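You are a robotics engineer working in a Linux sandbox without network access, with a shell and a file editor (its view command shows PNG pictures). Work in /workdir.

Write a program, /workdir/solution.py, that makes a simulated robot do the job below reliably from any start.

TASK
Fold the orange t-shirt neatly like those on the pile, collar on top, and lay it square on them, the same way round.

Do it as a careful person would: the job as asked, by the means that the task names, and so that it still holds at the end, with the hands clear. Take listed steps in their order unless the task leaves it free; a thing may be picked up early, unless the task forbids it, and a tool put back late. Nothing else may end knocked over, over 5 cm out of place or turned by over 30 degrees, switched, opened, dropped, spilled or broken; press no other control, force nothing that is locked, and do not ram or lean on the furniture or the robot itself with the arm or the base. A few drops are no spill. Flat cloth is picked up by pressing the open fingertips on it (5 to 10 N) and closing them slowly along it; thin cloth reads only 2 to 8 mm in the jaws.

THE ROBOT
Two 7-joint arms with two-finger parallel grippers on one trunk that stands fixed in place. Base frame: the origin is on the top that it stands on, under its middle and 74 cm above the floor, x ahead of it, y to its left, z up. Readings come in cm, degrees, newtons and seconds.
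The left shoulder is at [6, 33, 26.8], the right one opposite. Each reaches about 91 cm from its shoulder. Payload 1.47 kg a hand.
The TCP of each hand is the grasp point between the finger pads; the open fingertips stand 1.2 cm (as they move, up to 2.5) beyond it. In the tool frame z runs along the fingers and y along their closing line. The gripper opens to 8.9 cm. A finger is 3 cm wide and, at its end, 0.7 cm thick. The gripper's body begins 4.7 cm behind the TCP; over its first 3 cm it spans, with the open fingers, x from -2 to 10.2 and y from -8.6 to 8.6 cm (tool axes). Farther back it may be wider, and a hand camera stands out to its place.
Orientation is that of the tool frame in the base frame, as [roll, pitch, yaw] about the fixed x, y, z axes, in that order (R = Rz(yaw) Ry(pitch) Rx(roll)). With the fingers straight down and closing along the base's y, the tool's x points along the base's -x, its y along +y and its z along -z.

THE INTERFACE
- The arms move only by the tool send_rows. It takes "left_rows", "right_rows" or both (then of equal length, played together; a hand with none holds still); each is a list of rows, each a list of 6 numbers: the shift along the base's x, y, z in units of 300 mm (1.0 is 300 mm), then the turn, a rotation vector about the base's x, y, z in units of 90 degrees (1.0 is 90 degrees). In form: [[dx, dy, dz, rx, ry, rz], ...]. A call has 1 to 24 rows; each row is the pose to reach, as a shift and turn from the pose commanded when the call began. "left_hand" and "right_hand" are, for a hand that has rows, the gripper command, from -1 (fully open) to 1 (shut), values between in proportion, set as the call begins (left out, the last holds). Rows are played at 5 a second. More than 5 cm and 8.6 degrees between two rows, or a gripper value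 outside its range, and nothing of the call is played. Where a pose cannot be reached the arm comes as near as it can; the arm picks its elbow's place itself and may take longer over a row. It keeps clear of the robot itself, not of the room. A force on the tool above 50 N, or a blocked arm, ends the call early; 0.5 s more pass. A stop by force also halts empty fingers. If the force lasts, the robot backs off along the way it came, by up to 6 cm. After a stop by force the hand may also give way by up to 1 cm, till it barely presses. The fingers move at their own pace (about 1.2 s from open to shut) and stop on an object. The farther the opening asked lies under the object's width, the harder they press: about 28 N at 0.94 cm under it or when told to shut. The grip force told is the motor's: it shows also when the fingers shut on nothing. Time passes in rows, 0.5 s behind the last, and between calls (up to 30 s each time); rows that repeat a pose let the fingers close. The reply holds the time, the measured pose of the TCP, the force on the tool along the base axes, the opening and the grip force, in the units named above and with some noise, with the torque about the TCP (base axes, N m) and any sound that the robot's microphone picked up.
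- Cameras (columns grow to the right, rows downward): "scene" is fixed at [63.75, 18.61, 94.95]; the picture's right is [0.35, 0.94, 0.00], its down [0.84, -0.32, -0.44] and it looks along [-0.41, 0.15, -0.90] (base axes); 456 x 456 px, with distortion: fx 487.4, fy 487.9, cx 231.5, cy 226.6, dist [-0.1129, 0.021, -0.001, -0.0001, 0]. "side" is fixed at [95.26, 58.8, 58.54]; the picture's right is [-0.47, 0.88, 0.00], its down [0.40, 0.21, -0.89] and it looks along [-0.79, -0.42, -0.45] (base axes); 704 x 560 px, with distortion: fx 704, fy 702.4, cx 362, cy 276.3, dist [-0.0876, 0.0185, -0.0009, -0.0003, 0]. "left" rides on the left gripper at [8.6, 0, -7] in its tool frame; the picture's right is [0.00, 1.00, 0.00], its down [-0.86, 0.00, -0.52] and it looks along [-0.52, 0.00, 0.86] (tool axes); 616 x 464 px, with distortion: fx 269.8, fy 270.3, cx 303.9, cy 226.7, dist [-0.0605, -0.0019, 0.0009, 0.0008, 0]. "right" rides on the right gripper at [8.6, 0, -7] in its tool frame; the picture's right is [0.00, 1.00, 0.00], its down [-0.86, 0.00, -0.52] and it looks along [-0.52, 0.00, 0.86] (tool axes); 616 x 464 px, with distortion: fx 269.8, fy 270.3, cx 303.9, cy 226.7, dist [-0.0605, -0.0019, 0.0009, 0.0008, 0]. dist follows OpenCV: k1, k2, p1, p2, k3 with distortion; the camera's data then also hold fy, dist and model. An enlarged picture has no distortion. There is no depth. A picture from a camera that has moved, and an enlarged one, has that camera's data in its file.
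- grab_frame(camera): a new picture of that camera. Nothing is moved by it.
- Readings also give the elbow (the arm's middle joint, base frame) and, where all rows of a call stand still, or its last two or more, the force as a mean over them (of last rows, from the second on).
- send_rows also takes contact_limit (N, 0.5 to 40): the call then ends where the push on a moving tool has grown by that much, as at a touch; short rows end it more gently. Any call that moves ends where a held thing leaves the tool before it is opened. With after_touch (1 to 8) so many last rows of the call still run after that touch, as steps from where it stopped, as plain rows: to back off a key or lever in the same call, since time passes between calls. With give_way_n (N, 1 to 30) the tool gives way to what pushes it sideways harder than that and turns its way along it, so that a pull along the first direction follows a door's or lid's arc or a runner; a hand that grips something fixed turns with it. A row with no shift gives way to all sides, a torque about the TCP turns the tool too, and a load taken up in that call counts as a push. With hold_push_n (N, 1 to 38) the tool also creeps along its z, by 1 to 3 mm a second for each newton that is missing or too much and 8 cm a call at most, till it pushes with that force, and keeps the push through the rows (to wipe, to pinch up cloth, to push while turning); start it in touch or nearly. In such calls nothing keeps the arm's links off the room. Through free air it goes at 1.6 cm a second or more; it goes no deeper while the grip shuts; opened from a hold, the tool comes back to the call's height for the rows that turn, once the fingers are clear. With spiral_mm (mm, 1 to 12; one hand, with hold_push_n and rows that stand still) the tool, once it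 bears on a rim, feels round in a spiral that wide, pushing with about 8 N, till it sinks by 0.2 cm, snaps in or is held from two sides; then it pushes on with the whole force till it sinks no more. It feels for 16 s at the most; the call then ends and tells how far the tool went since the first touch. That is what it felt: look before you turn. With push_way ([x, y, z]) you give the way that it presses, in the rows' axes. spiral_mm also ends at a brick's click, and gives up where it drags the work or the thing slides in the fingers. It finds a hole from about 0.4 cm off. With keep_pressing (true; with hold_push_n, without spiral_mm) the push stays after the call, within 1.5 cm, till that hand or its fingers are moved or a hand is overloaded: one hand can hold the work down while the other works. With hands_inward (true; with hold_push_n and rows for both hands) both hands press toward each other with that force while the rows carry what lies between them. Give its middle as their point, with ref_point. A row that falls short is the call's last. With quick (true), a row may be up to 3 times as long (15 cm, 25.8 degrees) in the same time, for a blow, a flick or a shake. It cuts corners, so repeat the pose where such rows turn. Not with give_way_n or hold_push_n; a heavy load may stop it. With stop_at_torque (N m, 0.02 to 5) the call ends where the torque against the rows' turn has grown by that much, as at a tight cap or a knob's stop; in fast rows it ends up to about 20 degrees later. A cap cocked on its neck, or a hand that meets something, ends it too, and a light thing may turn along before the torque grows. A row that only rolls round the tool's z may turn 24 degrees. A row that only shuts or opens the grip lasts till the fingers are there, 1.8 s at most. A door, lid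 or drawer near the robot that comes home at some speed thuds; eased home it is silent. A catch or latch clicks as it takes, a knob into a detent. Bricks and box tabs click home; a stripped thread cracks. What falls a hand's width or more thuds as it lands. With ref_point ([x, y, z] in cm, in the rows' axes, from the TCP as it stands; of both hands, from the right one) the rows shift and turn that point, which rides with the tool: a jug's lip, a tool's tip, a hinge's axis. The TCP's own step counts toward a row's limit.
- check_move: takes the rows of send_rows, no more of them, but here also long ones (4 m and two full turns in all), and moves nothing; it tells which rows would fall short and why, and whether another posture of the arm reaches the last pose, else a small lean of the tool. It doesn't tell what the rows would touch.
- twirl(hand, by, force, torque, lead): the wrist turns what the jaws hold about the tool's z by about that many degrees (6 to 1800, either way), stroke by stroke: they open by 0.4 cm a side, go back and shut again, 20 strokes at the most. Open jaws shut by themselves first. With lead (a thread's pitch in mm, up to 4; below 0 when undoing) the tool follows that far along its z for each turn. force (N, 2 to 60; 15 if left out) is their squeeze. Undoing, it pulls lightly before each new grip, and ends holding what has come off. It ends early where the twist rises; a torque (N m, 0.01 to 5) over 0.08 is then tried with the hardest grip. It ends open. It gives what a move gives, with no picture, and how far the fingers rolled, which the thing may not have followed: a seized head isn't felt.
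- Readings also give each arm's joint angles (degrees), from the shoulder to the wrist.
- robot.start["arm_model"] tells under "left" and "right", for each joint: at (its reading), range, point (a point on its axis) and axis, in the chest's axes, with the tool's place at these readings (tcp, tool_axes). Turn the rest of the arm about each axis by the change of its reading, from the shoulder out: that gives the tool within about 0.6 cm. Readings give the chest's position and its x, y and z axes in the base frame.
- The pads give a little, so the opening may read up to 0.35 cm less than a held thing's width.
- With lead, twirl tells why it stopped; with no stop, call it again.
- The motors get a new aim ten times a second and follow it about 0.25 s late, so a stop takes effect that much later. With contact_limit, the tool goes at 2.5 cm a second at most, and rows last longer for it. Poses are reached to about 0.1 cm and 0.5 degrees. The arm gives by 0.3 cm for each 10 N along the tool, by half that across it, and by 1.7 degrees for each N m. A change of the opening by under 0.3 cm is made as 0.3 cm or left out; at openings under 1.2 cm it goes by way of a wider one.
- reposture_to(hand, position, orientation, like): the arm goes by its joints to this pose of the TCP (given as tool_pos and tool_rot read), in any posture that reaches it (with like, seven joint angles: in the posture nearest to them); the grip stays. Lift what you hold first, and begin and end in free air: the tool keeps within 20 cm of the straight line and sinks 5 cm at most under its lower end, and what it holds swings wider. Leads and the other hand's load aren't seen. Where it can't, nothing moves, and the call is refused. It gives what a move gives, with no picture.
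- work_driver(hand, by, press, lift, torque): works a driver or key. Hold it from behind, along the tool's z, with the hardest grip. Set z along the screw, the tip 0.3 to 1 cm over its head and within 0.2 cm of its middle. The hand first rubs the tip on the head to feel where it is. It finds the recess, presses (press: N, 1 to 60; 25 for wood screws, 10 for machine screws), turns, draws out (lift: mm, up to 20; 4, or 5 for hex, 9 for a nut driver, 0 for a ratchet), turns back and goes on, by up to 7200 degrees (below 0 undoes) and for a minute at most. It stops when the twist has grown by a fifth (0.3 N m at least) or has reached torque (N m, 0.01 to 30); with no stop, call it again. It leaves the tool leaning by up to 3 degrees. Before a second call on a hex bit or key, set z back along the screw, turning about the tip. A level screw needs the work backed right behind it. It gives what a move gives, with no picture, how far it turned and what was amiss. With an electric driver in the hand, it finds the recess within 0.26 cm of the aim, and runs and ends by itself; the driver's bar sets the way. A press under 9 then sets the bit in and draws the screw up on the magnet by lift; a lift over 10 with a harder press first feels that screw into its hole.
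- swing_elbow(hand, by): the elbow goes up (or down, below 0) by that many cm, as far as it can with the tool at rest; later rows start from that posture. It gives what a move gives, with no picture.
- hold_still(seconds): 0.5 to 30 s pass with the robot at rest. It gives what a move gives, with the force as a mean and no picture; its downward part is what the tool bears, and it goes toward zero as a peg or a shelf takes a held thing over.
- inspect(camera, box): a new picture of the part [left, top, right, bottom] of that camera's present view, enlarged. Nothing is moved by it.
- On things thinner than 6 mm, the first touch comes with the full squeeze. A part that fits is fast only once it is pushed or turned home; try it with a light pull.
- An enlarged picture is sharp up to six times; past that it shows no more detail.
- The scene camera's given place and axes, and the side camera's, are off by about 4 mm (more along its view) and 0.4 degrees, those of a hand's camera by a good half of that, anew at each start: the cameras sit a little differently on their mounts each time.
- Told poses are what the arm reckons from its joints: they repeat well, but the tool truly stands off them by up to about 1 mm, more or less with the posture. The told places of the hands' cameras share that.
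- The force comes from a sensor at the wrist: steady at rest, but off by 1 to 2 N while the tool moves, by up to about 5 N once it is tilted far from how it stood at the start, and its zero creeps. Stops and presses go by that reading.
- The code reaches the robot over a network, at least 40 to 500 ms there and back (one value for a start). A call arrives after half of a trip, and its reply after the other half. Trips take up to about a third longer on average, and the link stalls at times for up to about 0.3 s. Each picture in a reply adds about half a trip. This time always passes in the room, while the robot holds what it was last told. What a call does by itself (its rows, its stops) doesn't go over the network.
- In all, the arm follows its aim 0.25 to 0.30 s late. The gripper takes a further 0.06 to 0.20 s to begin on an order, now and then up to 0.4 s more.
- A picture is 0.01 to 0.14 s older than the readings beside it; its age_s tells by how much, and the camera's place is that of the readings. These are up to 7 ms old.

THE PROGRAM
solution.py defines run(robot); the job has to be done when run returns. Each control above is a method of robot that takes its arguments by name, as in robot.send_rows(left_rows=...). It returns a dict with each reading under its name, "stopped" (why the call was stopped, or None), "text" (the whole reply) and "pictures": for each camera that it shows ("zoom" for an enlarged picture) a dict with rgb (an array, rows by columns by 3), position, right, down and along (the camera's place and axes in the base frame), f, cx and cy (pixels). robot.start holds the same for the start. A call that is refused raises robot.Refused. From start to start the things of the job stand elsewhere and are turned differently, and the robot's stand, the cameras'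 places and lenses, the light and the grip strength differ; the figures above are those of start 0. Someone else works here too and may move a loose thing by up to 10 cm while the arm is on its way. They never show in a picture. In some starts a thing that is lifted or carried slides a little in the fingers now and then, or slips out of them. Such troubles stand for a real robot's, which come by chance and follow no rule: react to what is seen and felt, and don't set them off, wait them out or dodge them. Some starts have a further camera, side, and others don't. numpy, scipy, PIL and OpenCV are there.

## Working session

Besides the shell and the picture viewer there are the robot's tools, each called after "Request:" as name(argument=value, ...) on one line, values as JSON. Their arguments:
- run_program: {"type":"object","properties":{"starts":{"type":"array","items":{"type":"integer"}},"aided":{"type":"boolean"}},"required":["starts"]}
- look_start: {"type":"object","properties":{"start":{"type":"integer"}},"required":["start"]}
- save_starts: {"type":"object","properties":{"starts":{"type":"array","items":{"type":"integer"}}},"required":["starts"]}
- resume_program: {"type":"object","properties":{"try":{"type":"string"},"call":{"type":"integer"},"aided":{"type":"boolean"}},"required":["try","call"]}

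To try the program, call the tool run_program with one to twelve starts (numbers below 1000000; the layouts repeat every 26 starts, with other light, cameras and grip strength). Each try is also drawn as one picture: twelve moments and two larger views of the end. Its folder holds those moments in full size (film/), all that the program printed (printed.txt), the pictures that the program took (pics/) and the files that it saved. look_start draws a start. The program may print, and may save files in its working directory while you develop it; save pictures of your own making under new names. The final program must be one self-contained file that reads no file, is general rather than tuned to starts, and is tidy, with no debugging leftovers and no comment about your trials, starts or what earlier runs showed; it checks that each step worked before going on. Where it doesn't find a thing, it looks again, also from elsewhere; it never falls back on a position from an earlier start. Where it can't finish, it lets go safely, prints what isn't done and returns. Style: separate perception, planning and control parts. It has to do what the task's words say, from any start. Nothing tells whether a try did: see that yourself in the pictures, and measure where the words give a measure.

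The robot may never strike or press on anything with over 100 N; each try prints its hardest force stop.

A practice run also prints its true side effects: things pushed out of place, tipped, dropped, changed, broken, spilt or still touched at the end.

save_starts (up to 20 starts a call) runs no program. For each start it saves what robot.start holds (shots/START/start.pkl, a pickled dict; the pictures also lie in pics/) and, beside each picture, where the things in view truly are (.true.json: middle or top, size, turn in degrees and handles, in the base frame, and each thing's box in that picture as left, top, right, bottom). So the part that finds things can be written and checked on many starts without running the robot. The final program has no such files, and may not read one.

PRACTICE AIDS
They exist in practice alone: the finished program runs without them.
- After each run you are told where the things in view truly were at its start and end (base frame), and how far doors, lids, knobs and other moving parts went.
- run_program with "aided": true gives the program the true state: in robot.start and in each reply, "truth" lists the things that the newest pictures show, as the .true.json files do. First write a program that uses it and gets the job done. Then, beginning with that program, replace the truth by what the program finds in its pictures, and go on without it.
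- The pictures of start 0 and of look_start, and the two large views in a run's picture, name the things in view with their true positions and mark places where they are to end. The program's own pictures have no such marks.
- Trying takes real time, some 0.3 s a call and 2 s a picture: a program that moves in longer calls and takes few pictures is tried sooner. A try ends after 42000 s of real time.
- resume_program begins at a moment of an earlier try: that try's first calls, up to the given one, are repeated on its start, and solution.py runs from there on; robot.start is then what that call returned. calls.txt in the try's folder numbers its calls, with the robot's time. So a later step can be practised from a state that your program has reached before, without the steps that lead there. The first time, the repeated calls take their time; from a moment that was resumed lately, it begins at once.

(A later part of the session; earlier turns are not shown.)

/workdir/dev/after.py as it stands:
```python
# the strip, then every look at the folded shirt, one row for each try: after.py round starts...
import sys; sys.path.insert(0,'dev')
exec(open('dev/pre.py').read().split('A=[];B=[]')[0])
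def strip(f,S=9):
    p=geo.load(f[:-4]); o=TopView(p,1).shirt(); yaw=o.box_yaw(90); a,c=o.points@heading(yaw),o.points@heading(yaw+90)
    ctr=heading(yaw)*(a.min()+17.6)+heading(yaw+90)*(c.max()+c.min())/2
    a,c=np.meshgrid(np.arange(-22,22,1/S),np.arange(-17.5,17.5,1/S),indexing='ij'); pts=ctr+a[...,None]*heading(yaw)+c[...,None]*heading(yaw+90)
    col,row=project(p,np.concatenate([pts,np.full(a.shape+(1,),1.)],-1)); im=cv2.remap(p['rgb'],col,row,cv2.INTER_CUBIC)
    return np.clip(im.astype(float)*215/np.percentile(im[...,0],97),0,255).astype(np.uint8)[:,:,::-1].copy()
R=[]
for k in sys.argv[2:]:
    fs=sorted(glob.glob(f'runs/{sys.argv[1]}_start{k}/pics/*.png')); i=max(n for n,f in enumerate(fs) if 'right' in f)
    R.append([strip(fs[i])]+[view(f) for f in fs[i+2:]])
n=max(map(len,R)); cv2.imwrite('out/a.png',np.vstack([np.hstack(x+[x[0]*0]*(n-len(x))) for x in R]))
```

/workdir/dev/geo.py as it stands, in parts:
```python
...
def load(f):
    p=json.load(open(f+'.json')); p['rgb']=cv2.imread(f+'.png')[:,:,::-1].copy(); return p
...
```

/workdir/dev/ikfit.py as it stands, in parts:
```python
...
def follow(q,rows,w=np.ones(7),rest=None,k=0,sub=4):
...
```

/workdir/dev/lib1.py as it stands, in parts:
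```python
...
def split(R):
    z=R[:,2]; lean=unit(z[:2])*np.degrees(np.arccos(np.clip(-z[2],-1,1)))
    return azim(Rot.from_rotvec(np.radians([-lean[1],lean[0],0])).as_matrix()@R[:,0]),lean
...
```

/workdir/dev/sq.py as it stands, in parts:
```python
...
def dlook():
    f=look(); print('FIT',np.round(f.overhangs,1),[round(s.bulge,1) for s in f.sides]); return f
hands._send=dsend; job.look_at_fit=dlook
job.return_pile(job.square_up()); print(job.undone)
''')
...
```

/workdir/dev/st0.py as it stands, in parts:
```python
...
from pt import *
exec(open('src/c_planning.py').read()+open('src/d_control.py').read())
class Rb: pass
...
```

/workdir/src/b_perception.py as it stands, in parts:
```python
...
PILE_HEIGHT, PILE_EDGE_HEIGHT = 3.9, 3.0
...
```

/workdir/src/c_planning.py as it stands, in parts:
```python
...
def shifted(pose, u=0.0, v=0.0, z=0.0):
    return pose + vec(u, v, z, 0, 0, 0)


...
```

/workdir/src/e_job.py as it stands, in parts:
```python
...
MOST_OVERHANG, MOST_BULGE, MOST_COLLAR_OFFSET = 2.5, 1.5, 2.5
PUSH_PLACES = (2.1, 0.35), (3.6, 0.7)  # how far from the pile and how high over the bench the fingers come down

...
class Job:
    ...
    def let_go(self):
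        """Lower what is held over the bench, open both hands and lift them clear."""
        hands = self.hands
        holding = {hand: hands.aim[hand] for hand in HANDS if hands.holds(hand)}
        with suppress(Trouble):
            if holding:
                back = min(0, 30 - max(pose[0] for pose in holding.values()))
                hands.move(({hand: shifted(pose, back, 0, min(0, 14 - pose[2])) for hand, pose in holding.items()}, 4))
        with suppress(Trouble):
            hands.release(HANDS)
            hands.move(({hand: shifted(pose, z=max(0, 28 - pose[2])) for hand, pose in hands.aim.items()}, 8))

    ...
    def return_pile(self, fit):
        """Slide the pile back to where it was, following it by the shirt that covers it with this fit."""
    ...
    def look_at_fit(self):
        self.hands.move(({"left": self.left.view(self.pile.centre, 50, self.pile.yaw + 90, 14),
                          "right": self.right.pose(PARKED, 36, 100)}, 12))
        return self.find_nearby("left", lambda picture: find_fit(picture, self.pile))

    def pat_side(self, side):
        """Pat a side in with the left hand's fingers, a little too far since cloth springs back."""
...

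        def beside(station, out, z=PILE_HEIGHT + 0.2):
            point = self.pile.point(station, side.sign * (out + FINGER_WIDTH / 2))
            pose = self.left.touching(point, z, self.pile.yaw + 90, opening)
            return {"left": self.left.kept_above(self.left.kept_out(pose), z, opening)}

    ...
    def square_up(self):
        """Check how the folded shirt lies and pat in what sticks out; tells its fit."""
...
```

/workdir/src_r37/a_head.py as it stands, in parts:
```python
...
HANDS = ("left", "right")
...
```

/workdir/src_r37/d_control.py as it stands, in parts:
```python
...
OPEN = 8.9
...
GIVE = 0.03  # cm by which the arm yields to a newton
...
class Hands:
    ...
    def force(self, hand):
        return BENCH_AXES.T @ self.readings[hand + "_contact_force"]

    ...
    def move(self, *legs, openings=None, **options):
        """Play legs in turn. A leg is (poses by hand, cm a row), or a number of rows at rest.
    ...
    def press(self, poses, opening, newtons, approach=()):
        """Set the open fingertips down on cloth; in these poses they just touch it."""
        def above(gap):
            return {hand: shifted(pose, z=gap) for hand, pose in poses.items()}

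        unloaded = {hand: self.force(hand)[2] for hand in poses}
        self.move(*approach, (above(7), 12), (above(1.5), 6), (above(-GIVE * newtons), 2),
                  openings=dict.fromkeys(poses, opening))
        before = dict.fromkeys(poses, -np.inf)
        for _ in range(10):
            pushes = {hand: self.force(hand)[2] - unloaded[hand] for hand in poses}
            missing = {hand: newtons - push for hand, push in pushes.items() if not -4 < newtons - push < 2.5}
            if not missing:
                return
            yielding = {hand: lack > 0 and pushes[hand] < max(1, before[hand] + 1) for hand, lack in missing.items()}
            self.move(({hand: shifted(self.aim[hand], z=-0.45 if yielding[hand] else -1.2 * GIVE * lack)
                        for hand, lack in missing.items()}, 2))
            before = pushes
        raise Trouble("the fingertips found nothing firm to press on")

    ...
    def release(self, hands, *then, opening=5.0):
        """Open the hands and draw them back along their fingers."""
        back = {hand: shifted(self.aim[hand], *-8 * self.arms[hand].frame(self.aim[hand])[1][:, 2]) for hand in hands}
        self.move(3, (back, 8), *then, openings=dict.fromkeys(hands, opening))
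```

Request:
run_program(starts=[104017,105302,106612,107914,109203,110524,111811,113101,114417,115702,117012,118323], aided=true)

```text
start 104017: the program ran to its end; ended at 159 s after 62 calls; force stops 0; side effects: none; picture: runs/041_start104017/film.png
truly, at the start (base frame, cm): orange t-shirt middle [36.9, 19.9, 2.8], its own corners (two of the hem, then the upper outer ends) [[46.3, 17.2, 0.1], [40.8, 27.4, 1.8], [50.4, 13.4, 0.1], [22.3, 14.5, 0.1]], the middle of its top edge [36.6, 35.9, 1.3], 18% lying open; folded t-shirt middle [58.1, 55.9, 2.9], turned 33.0 degrees; folded t-shirt middle [57.7, 57.4, 0.9], turned 30.0 degrees
truly, at the end (base frame, cm): orange t-shirt middle [59.2, 53.5, 5.5], its own corners (two of the hem, then the upper outer ends) [[46.8, 60.6, 4.8], [57.0, 67.9, 4.4], [55.0, 60.4, 5.2], [55.8, 62.1, 7.3]], the middle of its top edge [47.2, 66.4, 4.1], 26% lying open; folded t-shirt middle [57.7, 55.0, 2.9], turned 38.0 degrees; folded t-shirt middle [57.2, 57.0, 0.9], turned 37.0 degrees
The shirt lies folded on the pile.

start 105302: the program ran to its end; ended at 154 s after 67 calls; force stops 0; side effects: none; picture: runs/041_start105302/film.png
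truly, at the start (base frame, cm): orange t-shirt middle [18.7, 0.2, 2.8], its own corners (two of the hem, then the upper outer ends) [[28.4, 1.4, 0.1], [19.4, 8.7, 1.8], [33.6, -0.5, 0.1], [7.4, -10.4, 0.1]], the middle of its top edge [12.1, 14.8, 1.3], 18% lying open; folded t-shirt middle [40.6, 32.0, 2.9], turned 42.0 degrees; folded t-shirt middle [40.3, 34.0, 0.9], turned 40.0 degrees
truly, at the end (base frame, cm): orange t-shirt middle [41.2, 31.1, 5.3], its own corners (two of the hem, then the upper outer ends) [[27.3, 35.3, 4.7], [35.2, 44.3, 4.9], [37.1, 39.0, 4.6], [31.6, 38.2, 5.2]], the middle of its top edge [29.3, 45.2, 4.1], 28% lying open; folded t-shirt middle [40.5, 32.1, 2.9], turned 43.0 degrees; folded t-shirt middle [39.1, 33.8, 0.9], turned 43.0 degrees
The shirt lies folded on the pile.

start 106612: the program ran to its end; ended at 134 s after 59 calls; force stops 0; side effects: none; picture: runs/041_start106612/film.png
truly, at the start (base frame, cm): orange t-shirt middle [20.7, 0.4, 2.8], its own corners (two of the hem, then the upper outer ends) [[30.4, 1.1, 0.1], [21.8, 8.8, 1.8], [35.5, -1.1, 0.1], [8.7, -9.6, 0.1]], the middle of its top edge [14.9, 15.4, 1.3], 18% lying open; folded t-shirt middle [43.8, 27.2, 2.9], turned 48.0 degrees; folded t-shirt middle [42.9, 28.7, 0.9], turned 46.0 degrees
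truly, at the end (base frame, cm): orange t-shirt middle [44.9, 25.8, 5.3], its own corners (two of the hem, then the upper outer ends) [[29.5, 28.5, 4.8], [39.5, 42.9, 5.2], [41.6, 35.0, 6.6], [36.1, 31.6, 5.6]], the middle of its top edge [30.9, 36.5, 4.1], 27% lying open; folded t-shirt middle [44.3, 26.7, 2.9], turned 54.0 degrees; folded t-shirt middle [42.9, 27.4, 0.9], turned 51.0 degrees
The shirt lies folded on the pile.

start 107914: the program ran to its end; ended at 140 s after 64 calls; force stops 0; side effects: none; picture: runs/041_start107914/film.png
truly, at the start (base frame, cm): orange t-shirt middle [30.1, 23.5, 2.8], its own corners (two of the hem, then the upper outer ends) [[39.5, 20.8, 0.1], [34.0, 31.1, 1.8], [43.5, 17.0, 0.1], [15.5, 18.1, 0.1]], the middle of its top edge [29.7, 39.5, 1.3], 18% lying open
truly, at the end (base frame, cm): orange t-shirt middle [60.9, 52.8, 5.4], its own corners (two of the hem, then the upper outer ends) [[49.0, 58.4, 5.8], [54.8, 68.4, 5.4], [53.1, 57.7, 5.4], [54.6, 60.9, 5.6]], the middle of its top edge [47.2, 63.6, 4.1], 27% lying open; folded t-shirt middle [60.1, 54.0, 2.9], turned 49.0 degrees; folded t-shirt middle [58.3, 55.3, 0.9], turned 49.0 degrees
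The shirt lies folded on the pile.

start 109203: the program ran to its end; ended at 127 s after 62 calls; force stops 0; side effects: none; picture: runs/041_start109203/film.png
truly, at the start (base frame, cm): orange t-shirt middle [36.3, 16.6, 2.8], its own corners (two of the hem, then the upper outer ends) [[45.6, 19.6, 0.1], [35.3, 25.0, 1.8], [51.0, 18.7, 0.1], [27.1, 4.0, 0.1]], the middle of its top edge [27.1, 29.7, 1.3], 18% lying open; folded t-shirt middle [60.8, 46.6, 2.9], turned 36.0 degrees; folded t-shirt middle [60.5, 48.4, 0.9], turned 34.0 degrees
truly, at the end (base frame, cm): orange t-shirt middle [62.0, 44.4, 5.3], its own corners (two of the hem, then the upper outer ends) [[48.5, 51.3, 4.8], [56.8, 59.8, 4.8], [56.0, 49.5, 4.6], [60.5, 53.7, 6.0]], the middle of its top edge [50.2, 57.8, 4.1], 27% lying open; folded t-shirt middle [61.6, 45.5, 2.9], turned 39.0 degrees; folded t-shirt middle [60.7, 47.2, 0.9], turned 38.0 degrees
The shirt lies folded on the pile.

start 110524: the program ran to its end; ended at 151 s after 70 calls; force stops 0; side effects: none; picture: runs/041_start110524/film.png
truly, at the start (base frame, cm): orange t-shirt middle [38.6, 23.2, 2.8], its own corners (two of the hem, then the upper outer ends) [[48.3, 24.8, 0.1], [38.9, 31.7, 1.8], [53.5, 23.0, 0.1], [27.7, 12.1, 0.1]], the middle of its top edge [31.4, 37.5, 1.3], 18% lying open; folded t-shirt middle [63.3, 46.0, 2.9], turned 41.0 degrees; folded t-shirt middle [63.1, 48.1, 0.9], turned 38.0 degrees
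truly, at the end (base frame, cm): orange t-shirt middle [65.3, 44.1, 5.4], its own corners (two of the hem, then the upper outer ends) [[52.5, 50.3, 4.6], [60.5, 61.1, 4.4], [59.1, 49.6, 4.5], [59.0, 52.9, 5.0]], the middle of its top edge [53.2, 57.8, 4.1], 27% lying open; folded t-shirt middle [63.7, 45.0, 2.9], turned 42.0 degrees; folded t-shirt middle [63.1, 47.0, 0.9], turned 39.0 degrees
The shirt lies folded on the pile.

start 111811: the program ran to its end; ended at 154 s after 64 calls; force stops 0; side effects: none; picture: runs/041_start111811/film.png
truly, at the start (base frame, cm): orange t-shirt middle [36.0, 20.5, 2.8], its own corners (two of the hem, then the upper outer ends) [[45.8, 20.2, 0.1], [37.9, 28.7, 1.8], [50.6, 17.5, 0.1], [23.2, 11.7, 0.1]], the middle of its top edge [31.7, 35.9, 1.3], 18% lying open; folded t-shirt middle [62.8, 46.7, 2.9], turned 59.0 degrees; folded t-shirt middle [61.7, 47.7, 0.9], turned 56.0 degrees
truly, at the end (base frame, cm): orange t-shirt middle [66.6, 47.4, 5.5], its own corners (two of the hem, then the upper outer ends) [[53.1, 50.4, 4.3], [59.7, 60.8, 4.7], [61.4, 55.6, 5.0], [60.0, 56.4, 6.8]], the middle of its top edge [52.4, 58.2, 4.1], 26% lying open; folded t-shirt middle [65.4, 47.6, 2.9], turned 53.0 degrees; folded t-shirt middle [61.8, 47.6, 0.9], turned 57.0 degrees
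Not done: the shirt is 2.7 cm off an edge of the pile; a side of the shirt bulges by 1.8 cm

start 113101: the program ran to its end; ended at 119 s after 51 calls; force stops 1, the hardest at 54 N; side effects: ts pile was pushed out of place; ts shirt is still touched; picture: runs/041_start113101/film.png
truly, at the start (base frame, cm): orange t-shirt middle [31.7, 14.7, 2.8], its own corners (two of the hem, then the upper outer ends) [[41.4, 13.6, 0.1], [34.2, 22.8, 1.8], [46.0, 10.6, 0.1], [18.2, 6.9, 0.1]], the middle of its top edge [28.6, 30.4, 1.3], 17% lying open; folded t-shirt middle [61.8, 48.0, 2.9], turned 57.0 degrees; folded t-shirt middle [60.5, 49.0, 0.9], turned 54.0 degrees
truly, at the end (base frame, cm): orange t-shirt middle [40.4, 13.6, 1.7], its own corners (two of the hem, then the upper outer ends) [[65.6, 34.9, 4.1], [62.3, 39.3, 4.1], [35.3, -2.2, 0.2], [22.3, 6.0, 0.5]], the middle of its top edge [20.7, -7.5, 0.2], 45% lying open; folded t-shirt middle [56.0, 37.7, 2.9], turned 60.0 degrees; folded t-shirt middle [54.9, 38.9, 0.9], turned 58.0 degrees
let_go/release ['stops so far: 1, the hardest at 54 N']
Not done: the shirt is not folded on the pile; the fingertips found nothing firm to press on; the pile is not back in its place

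start 114417: the program ran to its end; ended at 133 s after 61 calls; force stops 0; side effects: none; picture: runs/041_start114417/film.png
truly, at the start (base frame, cm): orange t-shirt middle [36.9, 19.9, 2.8], its own corners (two of the hem, then the upper outer ends) [[46.3, 17.2, 0.1], [40.8, 27.4, 1.8], [50.4, 13.4, 0.1], [22.3, 14.5, 0.1]], the middle of its top edge [36.6, 35.9, 1.3], 18% lying open; folded t-shirt middle [58.1, 55.9, 2.9], turned 33.0 degrees; folded t-shirt middle [57.7, 57.4, 0.9], turned 30.0 degrees
truly, at the end (base frame, cm): orange t-shirt middle [58.2, 53.0, 5.4], its own corners (two of the hem, then the upper outer ends) [[46.4, 58.5, 5.2], [53.5, 68.7, 4.6], [51.4, 57.0, 4.7], [58.3, 63.6, 6.2]], the middle of its top edge [49.3, 68.2, 4.1], 25% lying open; folded t-shirt middle [57.8, 54.2, 2.9], turned 36.0 degrees; folded t-shirt middle [57.4, 55.9, 0.9], turned 34.0 degrees
The shirt lies folded on the pile.

start 115702: the program ran to its end; ended at 117 s after 56 calls; force stops 0; side effects: none; picture: runs/041_start115702/film.png
truly, at the start (base frame, cm): orange t-shirt middle [18.7, 0.2, 2.8], its own corners (two of the hem, then the upper outer ends) [[28.4, 1.4, 0.1], [19.4, 8.7, 1.8], [33.6, -0.5, 0.1], [7.4, -10.4, 0.1]], the middle of its top edge [12.1, 14.8, 1.3], 18% lying open; folded t-shirt middle [40.6, 32.0, 2.9], turned 42.0 degrees; folded t-shirt middle [40.3, 34.0, 0.9], turned 40.0 degrees
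truly, at the end (base frame, cm): orange t-shirt middle [40.6, 30.8, 5.5], its own corners (two of the hem, then the upper outer ends) [[30.0, 37.9, 6.1], [34.2, 43.9, 4.4], [38.0, 38.4, 5.1], [31.6, 36.5, 6.3]], the middle of its top edge [27.8, 42.9, 4.1], 26% lying open; folded t-shirt middle [39.7, 32.0, 2.9], turned 44.0 degrees; folded t-shirt middle [39.1, 33.9, 0.9], turned 42.0 degrees
The shirt lies folded on the pile.

start 117012: the program ran to its end; ended at 137 s after 55 calls; force stops 0; side effects: none; picture: runs/041_start117012/film.png
truly, at the start (base frame, cm): orange t-shirt middle [20.7, 0.4, 2.8], its own corners (two of the hem, then the upper outer ends) [[30.4, 1.1, 0.1], [21.8, 8.8, 1.8], [35.5, -1.1, 0.1], [8.7, -9.6, 0.1]], the middle of its top edge [14.9, 15.4, 1.3], 18% lying open; folded t-shirt middle [43.8, 27.2, 2.9], turned 48.0 degrees; folded t-shirt middle [42.9, 28.7, 0.9], turned 46.0 degrees
truly, at the end (base frame, cm): orange t-shirt middle [44.6, 25.6, 5.5], its own corners (two of the hem, then the upper outer ends) [[30.9, 29.2, 4.4], [37.4, 37.0, 4.7], [40.1, 33.4, 4.6], [37.4, 29.9, 5.0]], the middle of its top edge [29.7, 36.9, 4.1], 28% lying open; folded t-shirt middle [44.0, 26.8, 2.9], turned 52.0 degrees; folded t-shirt middle [42.5, 27.6, 0.9], turned 50.0 degrees
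The shirt lies folded on the pile.

start 118323: the program ran to its end; ended at 117 s after 55 calls; force stops 0; side effects: none; picture: runs/041_start118323/film.png
truly, at the start (base frame, cm): orange t-shirt middle [31.5, 23.8, 2.8], its own corners (two of the hem, then the upper outer ends) [[41.3, 23.2, 0.1], [33.7, 32.0, 1.8], [46.0, 20.4, 0.1], [18.4, 15.5, 0.1]], the middle of its top edge [27.8, 39.4, 1.3], 18% lying open
truly, at the end (base frame, cm): orange t-shirt middle [64.1, 48.8, 5.5], its own corners (two of the hem, then the upper outer ends) [[50.5, 54.5, 6.1], [59.5, 60.8, 5.3], [61.9, 57.1, 4.8], [62.9, 57.8, 7.6]], the middle of its top edge [54.2, 62.5, 4.1], 26% lying open; folded t-shirt middle [62.9, 49.7, 2.9], turned 38.0 degrees; folded t-shirt middle [62.6, 51.6, 0.9], turned 36.0 degrees
The shirt lies folded on the pile.
```

```bash
cd /workdir && cp dev/sol_r37_final.py solution.py; echo ---113101; tail -26 runs/041_start113101/log.txt | cut -c1-250; echo ---111811; grep -n "lay_on_pile" runs/041_start111811/log.txt | head -1; tail -42 runs/041_start111811/log.txt | sed -e 's/own .* size None//' -e 's/| r .*//' | cut -c1-170
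```

```text
---113101
t=72.7 spread_shoulder | l [11.9,71.2,27.4] L0 F[0.1,-0.4,-0.5] w0.41 el-16 j7 43 | r [11.9,15.0,24.4] L10 F[0.2,0.8,-0.4] w0.24 el44 j7 -42 
t=75.9 spread_shoulder | l [35.0,71.2,7.1] L0 F[-0.4,-0.6,0.0] w0.41 el-1 j7 63 | r [35.0,15.0,4.0] L0 F[-0.1,0.7,-0.3] w0.24 el43 j7 -60 
t=79.4 spread_shoulder/release | r [18.0,16.2,28.8] L17 F[0.0,-0.3,-0.2] w4.99 el40 j7 24 
   look right  own [[27.5,70.9,4.1],[2.3,68.0,6.2],[1.9,40.9,0.5],[37.3,14.8,-1.4]] neck [0.4,17.6,1.1] top 7.5 size None top [12.9,66.3] 15 low [11.3,66.3] 13
   > find_shoulder Grip [13.7, 14.9] 73
t=81.9 spread_shoulder/take/pinch/pinch/press | r [13.7,14.9,2.5] L0 F[-0.4,-1.6,5.4] w4.99 el22 j7 31 
t=85.9 spread_shoulder/take/pinch/pinch | r [13.8,14.9,5.3] L0 F[0.3,0.7,-0.4] w0.53 el25 j7 38 
t=91.8 tuck_sides | l [10.0,71.8,35.9] L0 F[0.0,-1.1,-0.8] w0.41 el-16 j7 40 | r [9.8,9.5,34.1] L21 F[-0.1,1.1,-0.4] w0.48 el42 j7 33 
t=93.2 tuck_sides | l [4.5,71.8,30.3] L0 F[0.0,-0.8,-0.6] w0.41 el-17 j7 31 | r [4.1,9.5,28.5] L28 F[0.2,0.6,-0.8] w0.48 el41 j7 31 
t=96.4 tuck_sides | l [29.5,71.8,7.2] L0 F[-1.1,-0.3,2.5] w0.41 el-5 j7 62 | r [30.5,9.5,3.3] L0 F[-0.8,0.6,1.3] w0.48 el33 j7 11 
t=100.2 tuck_sides/release | l [20.0,48.1,40.8] L17 F[-0.1,0.3,-0.1] w4.49 el-17 j7 62 | r [20.1,21.1,38.8] L17 F[0.5,0.1,-0.2] w4.49 el36 j7 26 
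   look right  own [[21.6,72.8,4.1],[16.5,73.4,4.1],[26.3,22.2,0.1],[11.0,18.0,0.5]] neck [19.3,7.0,0.2] top 6.5 size None top [12.9,66.3] 15 low [11.3,66.3] 13
   > find_cross_fold Fold [18.4, 41.2] yaw 91.1 width 26.3
t=104.0 take_strip/pinch_layers/press | l [11.1,41.2,1.6] L0 F[-5.2,-0.9,16.5] w8.95 el-15 j7 171 | r [24.3,41.3,2.5] L42 F[-0.1,-0.8,3.4] w8.88 el47 j7 -95 
t=105.1 take_strip/pinch_layers/press | l [11.1,41.1,1.7] L0 F[0.3,0.6,3.7] w8.93 el-15 j7 170 | r [24.3,41.3,2.5] L42 F[-0.6,-1.8,5.7] w8.88 el47 j7 -95 
t=106.4 take_strip/pinch_layers/press | l [11.1,41.3,1.5] L0 F[-6.2,-1.3,21.5] w9.0 el-15 j7 171 
t=107.7 take_strip/pinch_layers/press | l [11.0,41.1,1.8] L0 F[0.7,0.7,1.8] w8.88 el-15 j7 167 | r [24.3,41.4,2.4] L42 F[-0.4,-4.0,12.1] w8.93 el47 j7 -95 
t=109.1 take_strip/pinch_layers/press | l [11.1,41.3,1.6] L0 F[-6.0,-1.5,19.7] w8.95 el-15 j7 168 | r [24.3,41.4,2.4] L42 F[-0.5,-2.9,9.2] w8.93 el47 j7 -95 
t=110.3 take_strip/pinch_layers/press | l [11.0,41.2,1.7] L0 F[0.8,0.4,2.6] w8.88 el-15 j7 167 
t=111.5 take_strip/pinch_layers/press | l [11.1,41.2,1.6] L0 F[-6.6,-1.5,22.6] w8.95 el-15 j7 168 
t=112.7 take_strip/pinch_layers/press | l [11.0,41.2,1.8] L0 F[0.6,0.2,1.5] w8.88 el-14 j7 165 
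t=114.0 take_strip/pinch_layers/press | l [11.1,41.2,1.6] L0 F[-5.4,-1.6,19.4] w8.93 el-14 j7 166 
t=115.1 take_strip/pinch_layers/press | l [11.0,41.2,1.8] L0 F[1.1,0.4,1.7] w8.88 el-14 j7 165 
t=116.3 take_strip/pinch_layers/press | l [11.0,41.2,1.6] L0 F[-5.3,-0.9,20.1] w8.93 el-14 j7 166 
t=119.0 let_go/release | l [11.8,41.5,2.6] L0 F[-2.8,-0.6,19.3] w5.76 el-14 j7 163 | r [24.6,41.8,3.3] L42 F[0.0,-0.8,2.7] w4.99 el47 j7 -95 stopped in row 3 (left hand): the force on the tool passed its limit at 54 N (the readings are from after the
real 2279
---111811
54:t=107.2 lay_on_pile | l [11.0,37.0,40.0] L0 F[2.1,-0.2,-1.1] w0.81 el-27 j7 156 | r [24.7,36.8,39.9] L42 F[-2.5,0.2,-0.8] w0.65 el37 j7 -93 
t=87.6 tuck_sides | l [4.6,71.8,30.6] L0 F[-0.2,-0.9,-0.8] w0.35 el-15 j7 28 
t=90.7 tuck_sides | l [29.9,71.8,7.2] L0 F[-0.7,-0.8,1.2] w0.35 el-0 j7 48 
t=93.8 tuck_sides/release | l [20.1,48.2,40.9] L17 F[-0.2,-0.2,-0.3] w4.51 el-20 j7 72 
   look right   top [14.4,66.6] 13 low [12.9,66.5] 11
   > find_cross_fold Fold [18.6, 41.9] yaw 90.3 width 25.3
t=97.0 take_strip/pinch_layers/press | l [11.8,42.0,1.7] L0 F[-1.9,-0.5,6.4] w8.91 el-13 j7 157 
t=98.0 take_strip/pinch_layers/press 
t=102.1 take_strip/pinch_layers | l [12.0,41.9,2.9] L0 F[-0.2,-1.5,7.3] w0.81 el-14 j7 157 
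t=103.9 take_strip/pinch_layers | l [11.7,42.0,5.6] L0 F[-0.1,-0.3,-0.5] w0.81 el-16 j7 154 
t=107.2 lay_on_pile | l [11.0,37.0,40.0] L0 F[2.1,-0.2,-1.1] w0.81 el-27 j7 156 
t=111.1 lay_on_pile | l [-5.3,69.8,40.0] L0 F[0.4,-1.5,-0.8] w0.76 el-19 j7 35 
   look left   top [14.4,66.6] 13 low [12.9,66.5] 11
   > track_pile Pile [13.9, 67.0] 13.2 27.5x35.5
t=116.0 lay_on_pile | l [26.8,77.3,8.3] L13 F[-0.1,-2.5,0.0] w0.76 el3 j7 60 
t=119.4 lay_on_pile/release | l [28.3,76.5,16.1] L12 F[-0.1,0.1,-0.1] w3.97 el2 j7 61 
PILE [13.9, 67.0] 13.2
t=122.0 square_up/look_at_fit | l [15.2,60.9,40.9] L14 F[-0.5,0.1,0.0] w3.97 el-17 j7 67 
   look left   top [14.4,66.6] 13 low [12.9,66.5] 11
   > find_fit Fit [-0.2, 0.3, 1.1, 0.6] bulges [2.1, 1.0] collar 0.1
t=128.9 square_up/pat_side | l [5.4,51.8,6.3] L0 F[-0.0,0.3,-0.4] w4.48 el-18 j7 61 
t=130.8 square_up/pat_side | l [6.5,47.0,16.6] L11 F[0.2,-0.1,-0.4] w4.48 el-23 j7 70 
PILE [13.9, 67.0] 13.2
t=132.3 square_up/look_at_fit | l [15.1,60.8,41.0] L14 F[-0.1,0.1,-0.8] w4.48 el-17 j7 67 
   look left   top [15.5,69.2] 6 low [12.9,66.5] 11
   > find_fit Fit [-1.2, 2.8, -1.5, 3.7] bulges [0.6, 2.3] collar 1.8
t=138.4 square_up/pat_side | l [-1.1,79.3,6.3] L0 F[-0.4,-0.0,-0.4] w4.48 el-8 j7 21 
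t=140.6 square_up/pat_side | l [-2.3,84.2,16.2] L0 F[0.0,0.0,-0.3] w4.48 el-10 j7 21 
PILE [13.9, 67.0] 13.2
t=142.4 square_up/look_at_fit | l [15.1,60.8,41.1] L14 F[-0.6,0.3,-0.2] w4.48 el-17 j7 67 
   look left   top [15.5,69.2] 6 low [12.9,66.5] 11
   > find_fit Fit [-1.2, 2.7, -1.5, 2.7] bulges [0.6, 1.8] collar 1.7
   > plan_return 11.0 0.3
t=144.9 return_pile/push_pile | l [17.7,50.1,6.4] L16 F[-0.2,0.1,-0.3] w8.88 el-10 j7 101 
t=147.5 return_pile/push_pile/feel | l [17.7,50.1,1.8] L16 F[-0.1,-0.1,-0.2] w8.88 el-7 j7 104 
t=150.5 return_pile/push_pile | l [15.3,60.9,1.9] L16 F[-0.4,-0.1,-0.4] w8.88 el-6 j7 87 
t=151.8 return_pile/push_pile | l [15.3,60.9,15.5] L16 F[-0.1,-0.4,-0.5] w8.88 el-14 j7 79 
PILE [11.3, 77.8] 13.5
t=153.4 return_pile/look_at_fit | l [12.6,71.4,40.9] L14 F[-0.1,0.1,-0.6] w8.88 el-13 j7 53 
   look left   top [12.6,79.9] 8 low [10.0,77.4] 12
   > find_fit Fit [-1.0, 2.2, -2.0, 2.8] bulges [0.4, 1.6] collar 1.4
   > plan_return -0.3 0.1
real 2608
```

```bash
cd /workdir && cat > dev/wall2.py <<'E'
# wall clearance from real joint readings, with the rows between them modelled: wall2.py round
import sys; sys.path.insert(0,'dev')
import pickle,glob,numpy as np,ikfit,collections
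def gap(e,a):
    s=np.sqrt(1-a[0]**2); return min(e[0]+7.5*a[0]-4.4*s,e[0]-6.5*a[0]-4.8*s)+45.6
by=collections.defaultdict(list); errs=[]
for f in sorted(glob.glob(f'runs/{sys.argv[1]}_*/dump.pk')):
    best={}
    for d in pickle.load(open(f,'rb')):
        if not d['rows']: continue
        o=ikfit.follow(d['q0'],d['rows'],sub=3); _,_,P,Ax=ikfit.A.fk(np.radians(d['q1'])); real=gap(P[3]@ikfit.B,Ax[3]@ikfit.B)
        g=[gap(e,a) for _,e,a in o]; errs.append((g[-1]-real,d['who'])); w=d['who'].split('/'); w=w[0]+'/'+(w[1] if len(w)>1 else '')
        rec=(round(float(min(min(g),real)),1),round(float(real),1),f.split('/')[1][9:],np.round(d['q1'][:4]).tolist())
        best[w]=min(best.get(w,(99,)),rec)
    for w,rec in best.items(): by[w].append(rec)
for w,v in by.items(): v.sort(); print(f'{w:32s}',[x[0] for x in v[:4]],v[0][1:])
e=np.array([x[0] for x in errs]); print('model-real',np.round(np.percentile(e,[0,1,5,50,95,99,100]),1))
E
OMP_NUM_THREADS=1 python3 dev/wall2.py 041
```

```text
fetch_pile/survey                [5.1, 6.2, 8.2, 9.9] (7.4, '115702', [54.0, -32.0, -43.0, 96.0])
fetch_pile/push_pile             [5.9, 9.6, 9.7, 13.3] (24.1, '115702', [24.0, -6.0, 17.0, 155.0])
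take_sleeves/take_loose_sleeve   [8.5, 9.9, 10.7, 11.1] (22.3, '115702', [27.0, -8.0, 26.0, 121.0])
take_sleeves/lift_sleeve         [16.4, 16.9, 20.9, 21.6] (25.9, '107914', [4.0, 10.0, -1.0, 58.0])
spread_hem/                      [17.6, 18.0, 18.1, 18.3] (17.6, '118323', [-4.0, -5.0, -28.0, 115.0])
spread_hem/release               [7.2, 7.9, 8.6, 9.0] (9.3, '118323', [36.0, -32.0, -8.0, 138.0])
spread_hem/take                  [18.9, 19.0, 19.3, 19.4] (34.5, '118323', [33.0, 21.0, -9.0, 128.0])
spread_shoulder/                 [20.2, 21.1, 21.2, 21.2] (20.9, '113101', [-49.0, 15.0, 45.0, 96.0])
tuck_sides/                      [20.0, 20.6, 20.7, 20.7] (20.0, '113101', [-54.0, 5.0, 38.0, 100.0])
tuck_sides/release               [19.0, 19.1, 19.2, 19.3] (19.2, '118323', [46.0, -12.0, -17.0, 102.0])
take_strip/pinch_layers          [13.5, 14.6, 14.9, 15.3] (25.9, '118323', [31.0, 3.0, -10.0, 157.0])
lay_on_pile/                     [4.0, 5.7, 9.0, 9.3] (39.9, '114417', [17.0, 54.0, -38.0, 69.0])
lay_on_pile/release              [33.0, 36.4, 36.9, 36.9] (35.0, '105302', [-6.0, 48.0, 14.0, 58.0])
square_up/look_at_fit            [9.1, 9.6, 12.0, 12.1] (10.1, '114417', [52.0, -28.0, -36.0, 109.0])
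square_up/pat_side               [9.1, 11.9, 12.2, 14.9] (10.2, '114417', [48.0, -22.0, -52.0, 160.0])
return_pile/push_pile            [9.9, 12.3, 12.9, 12.9] (15.7, '114417', [51.0, -15.0, -38.0, 158.0])
return_pile/look_at_fit          [6.4, 11.8, 13.0, 13.2] (6.4, '115702', [41.0, -38.0, -11.0, 121.0])
fetch_pile/lay_sleeve_aside      [15.6] (15.6, '110524', [-16.0, -19.0, -0.0, 97.0])
let_go/release                   [22.6] (24.0, '113101', [-45.0, 4.0, 64.0, 156.0])
model-real [-3.6 -0.5 -0.3 -0.   0.3  1.3  6.2]
```

View /workdir/runs/041_start113101/film.png

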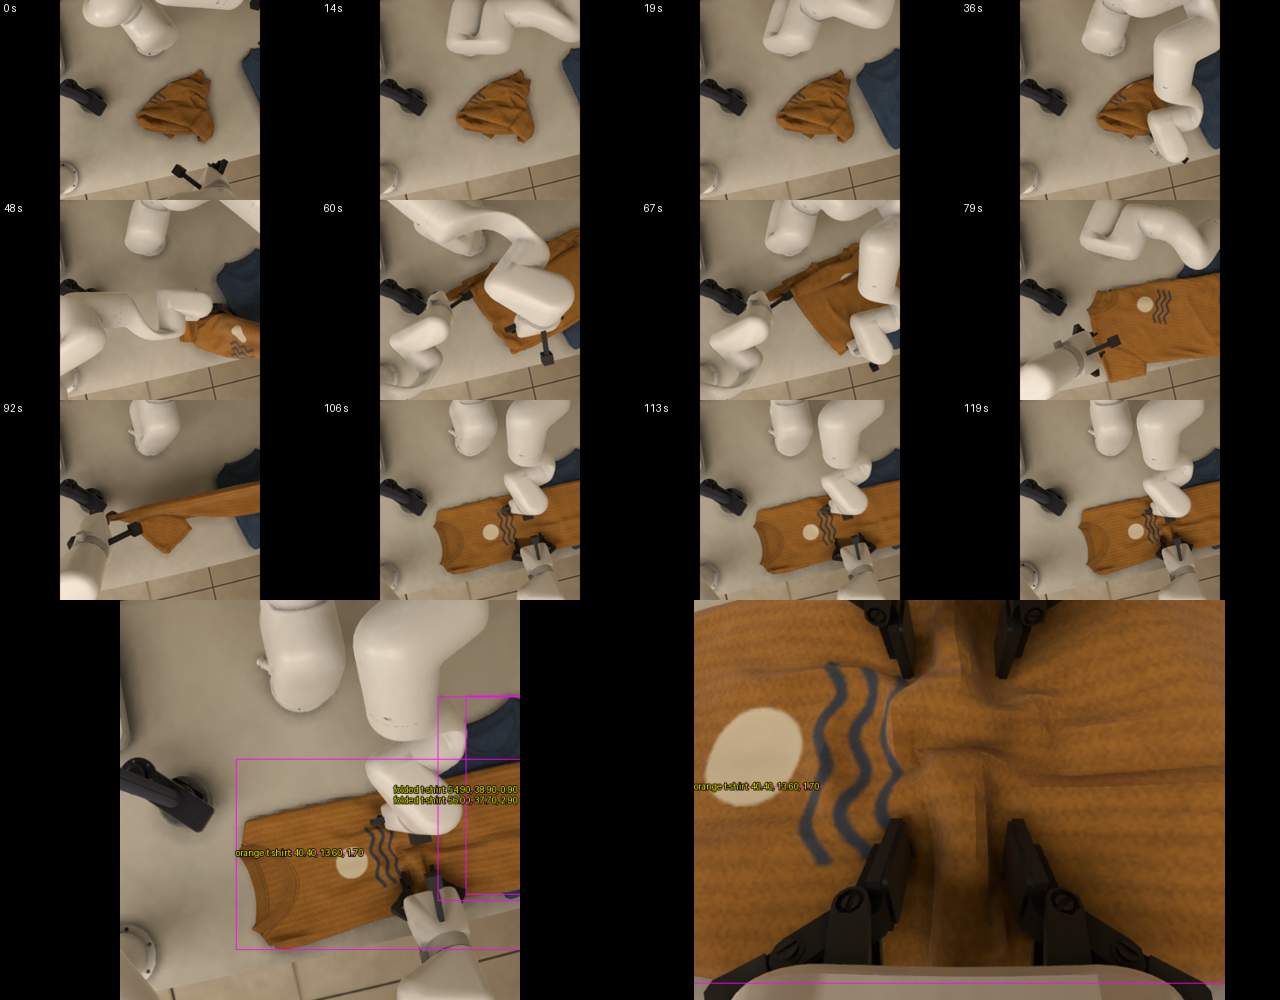

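```bash
cd /workdir && python3 - <<'E'
import glob,re
for f in sorted(glob.glob('runs/041*/log.txt')):
    L=open(f).read().split('\n'); o=[]
    for i,l in enumerate(L):
        if '> find_fit' in l and 'square_up' in L[i-2]:
            m=re.search(r'top (\[[^\]]*\]) (-?\d+)',L[i-1]); o.append((m[1]+m[2] if m else '?')+' '+l.split('Fit ')[1].replace(', ',',').replace('bulges ','b').replace(' collar ',' c'))
    print(f[14:20],' -> '.join(o))
# press statistics
import collections; C=collections.Counter()
for f in sorted(glob.glob('runs/041*/log.txt')):
    n=0
    for l in open(f):
        if l.startswith('t=') and l.split()[1].endswith('press'): n+=1
        elif n and l.startswith('t='): C[n]+=1; n=0
print(sorted(C.items()))
E
python3 dev/after.py 041 111811 104017 107914 2>&1 | tail -3
```

```text
104017 [3.4,63.8]21 [-0.3,1.2,0.8,-0.2] b[1.6,0.7] c1.5 -> [3.5,64.1]20 [-0.5,1.4,-0.6,0.1] b[0.4,0.9] c1.7
105302 [4.6,60.2]15 [0.3,0.5,2.5,0.6] b[2.2,1.1] c1.6 -> [4.9,61.0]13 [0.2,0.7,0.7,1.8] b[1.1,1.8] c1.3 -> [4.9,61.0]13 [0.3,0.6,0.7,0.9] b[1.1,0.9] c1.7
106612 [9.8,60.8]14 [0.3,-0.2,1.9,0.1] b[1.8,0.7] c0.4 -> [9.8,60.9]14 [0.2,0.1,1.0,0.4] b[1.0,0.8] c0.3
107914 [7.2,64.8]18 [-0.1,0.7,1.5,0.6] b[1.5,1.4] c1.1 -> [7.6,65.2]17 [-0.3,1.1,0.8,0.3] b[0.8,1.1] c0.8
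109203 [11.7,65.7]16 [-0.1,0.0,1.7,-0.1] b[1.5,0.9] c0.2 -> [11.6,66.8]14 [-0.2,0.3,-0.3,1.2] b[0.4,1.2] c0.6
110524 [13.9,66.6]15 [0.4,0.8,1.1,1.3] b[1.9,1.1] c0.0 -> [13.9,66.6]15 [0.3,0.8,-0.5,1.3] b[0.5,1.1] c0.4
111811 [14.4,66.6]13 [-0.2,0.3,1.1,0.6] b[2.1,1.0] c0.1 -> [15.5,69.2]6 [-1.2,2.8,-1.5,3.7] b[0.6,2.3] c1.8 -> [15.5,69.2]6 [-1.2,2.7,-1.5,2.7] b[0.6,1.8] c1.7
113101 
114417 [3.5,64.1]21 [0.3,0.3,1.4,-1.2] b[1.5,0.2] c2.0 -> [3.5,64.1]21 [0.3,0.3,0.2,-1.1] b[0.6,0.3] c1.4
115702 [4.9,59.6]15 [-0.3,0.5,0.9,0.2] b[1.2,0.8] c0.8
117012 [10.2,61.8]10 [0.6,0.4,1.7,0.4] b[1.3,1.0] c0.5
118323 [10.2,65.1]15 [-0.6,-0.0,0.8,0.3] b[1.0,0.7] c0.5
[(1, 43), (2, 13), (3, 2), (4, 2), (11, 1)]
```

View /workdir/out/a.png

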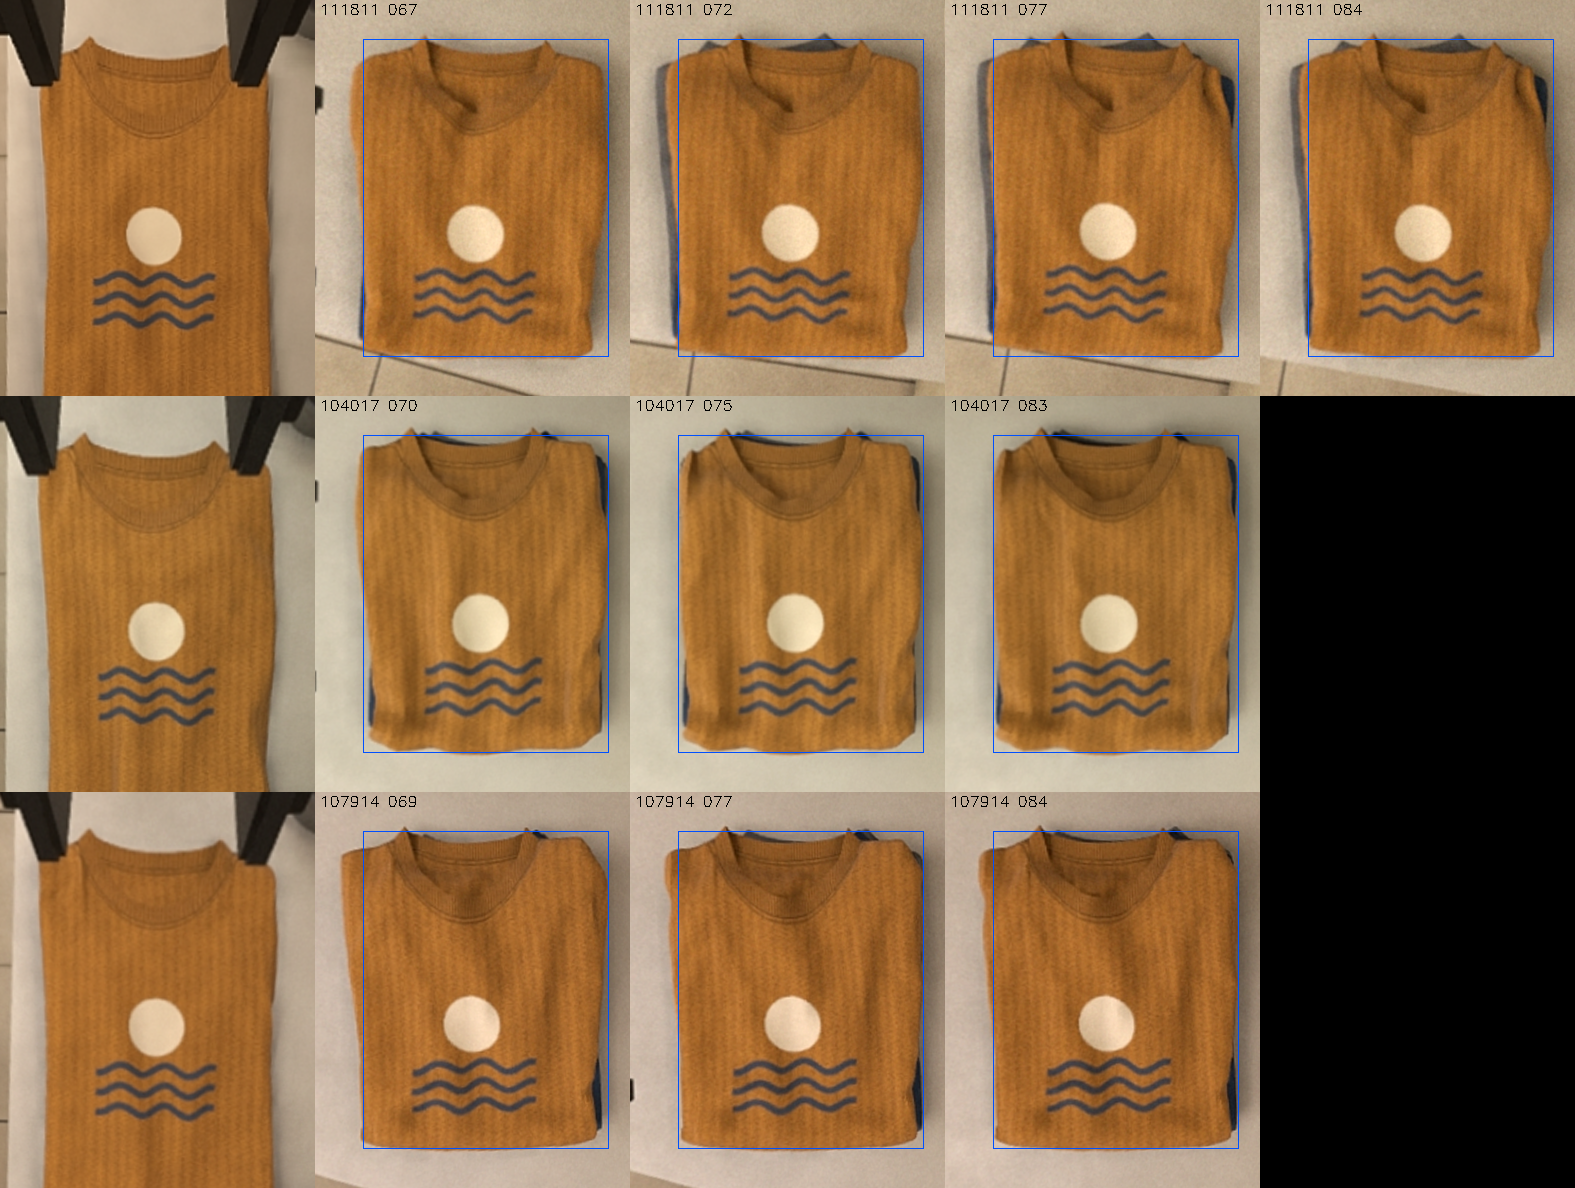

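```bash
cd /workdir && python3 - <<'E'
def sub(f,old,new):
    s=open(f).read(); assert s.count(old)==1,(f,old); open(f,'w').write(s.replace(old,new))
f='src/d_control.py'
sub(f,'''        before = dict.fromkeys(poses, -np.inf)
        for _ in range(10):
            pushes = {hand: self.force(hand)[2] - unloaded[hand] for hand in poses}
            missing = {hand: newtons - push for hand, push in pushes.items() if not -4 < newtons - push < 2.5}
            if not missing:
                return
            yielding = {hand: lack > 0 and pushes[hand] < max(1, before[hand] + 1) for hand, lack in missing.items()}
            self.move(({hand: shifted(self.aim[hand], z=-0.45 if yielding[hand] else -1.2 * GIVE * lack)
                        for hand, lack in missing.items()}, 2))
            before = pushes
''','''        before, firm = dict.fromkeys(poses, -np.inf), set()

        def descent(hand, push):
            """Long steps while the cloth yields; short ones once the hand has been pressed too hard."""
            if hand in firm:
                return 0.7 * GIVE * (newtons - push)
            return 0.45 if push < max(1, before[hand] + 1) else 1.2 * GIVE * (newtons - push)

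        for _ in range(12):
            pushes = {hand: self.force(hand)[2] - unloaded[hand] for hand in poses}
            amiss = {hand: push for hand, push in pushes.items() if not -2.5 < push - newtons < 4}
            if not amiss:
                return
            firm.update(hand for hand, push in amiss.items() if push > newtons)
            self.move(({hand: shifted(self.aim[hand], z=-descent(hand, push)) for hand, push in amiss.items()}, 2))
            before = pushes
''')
f='src/e_job.py'
sub(f,'''            hands.release(HANDS)
            hands.move(''','''            hands.release(HANDS, opening=OPEN)
        with suppress(Trouble):
            hands.move(''')
sub(f,'z=PILE_HEIGHT + 0.2):','z=PAT_HEIGHT):')
sub(f,'''PUSH_PLACES =''','''PAT_HEIGHT = PILE_HEIGHT + 0.6  # any lower, cloth under the fingertips drags the pile's top shirt along
PUSH_PLACES =''')
s=open('dev/sq.py').read()
s=s.replace("job.return_pile(job.square_up()); print(job.undone)","globals()['PAT_HEIGHT']={sys.argv[2]}\njob.pat_side(job.look_at_fit().sides[0]); job.look_at_fit()")
s=s.replace("hands._send=dsend; ","").replace("[round(s.bulge,1) for","[round(float(s.bulge),1) for")
open('dev/sq2.py','w').write(s)
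E
for r in 041_start105302 041_start109203 037_start97515 041_start111811; do python3 dev/sq2.py $r 4.5; done
```

```text
call 52
call 51
call 51
call 49
```

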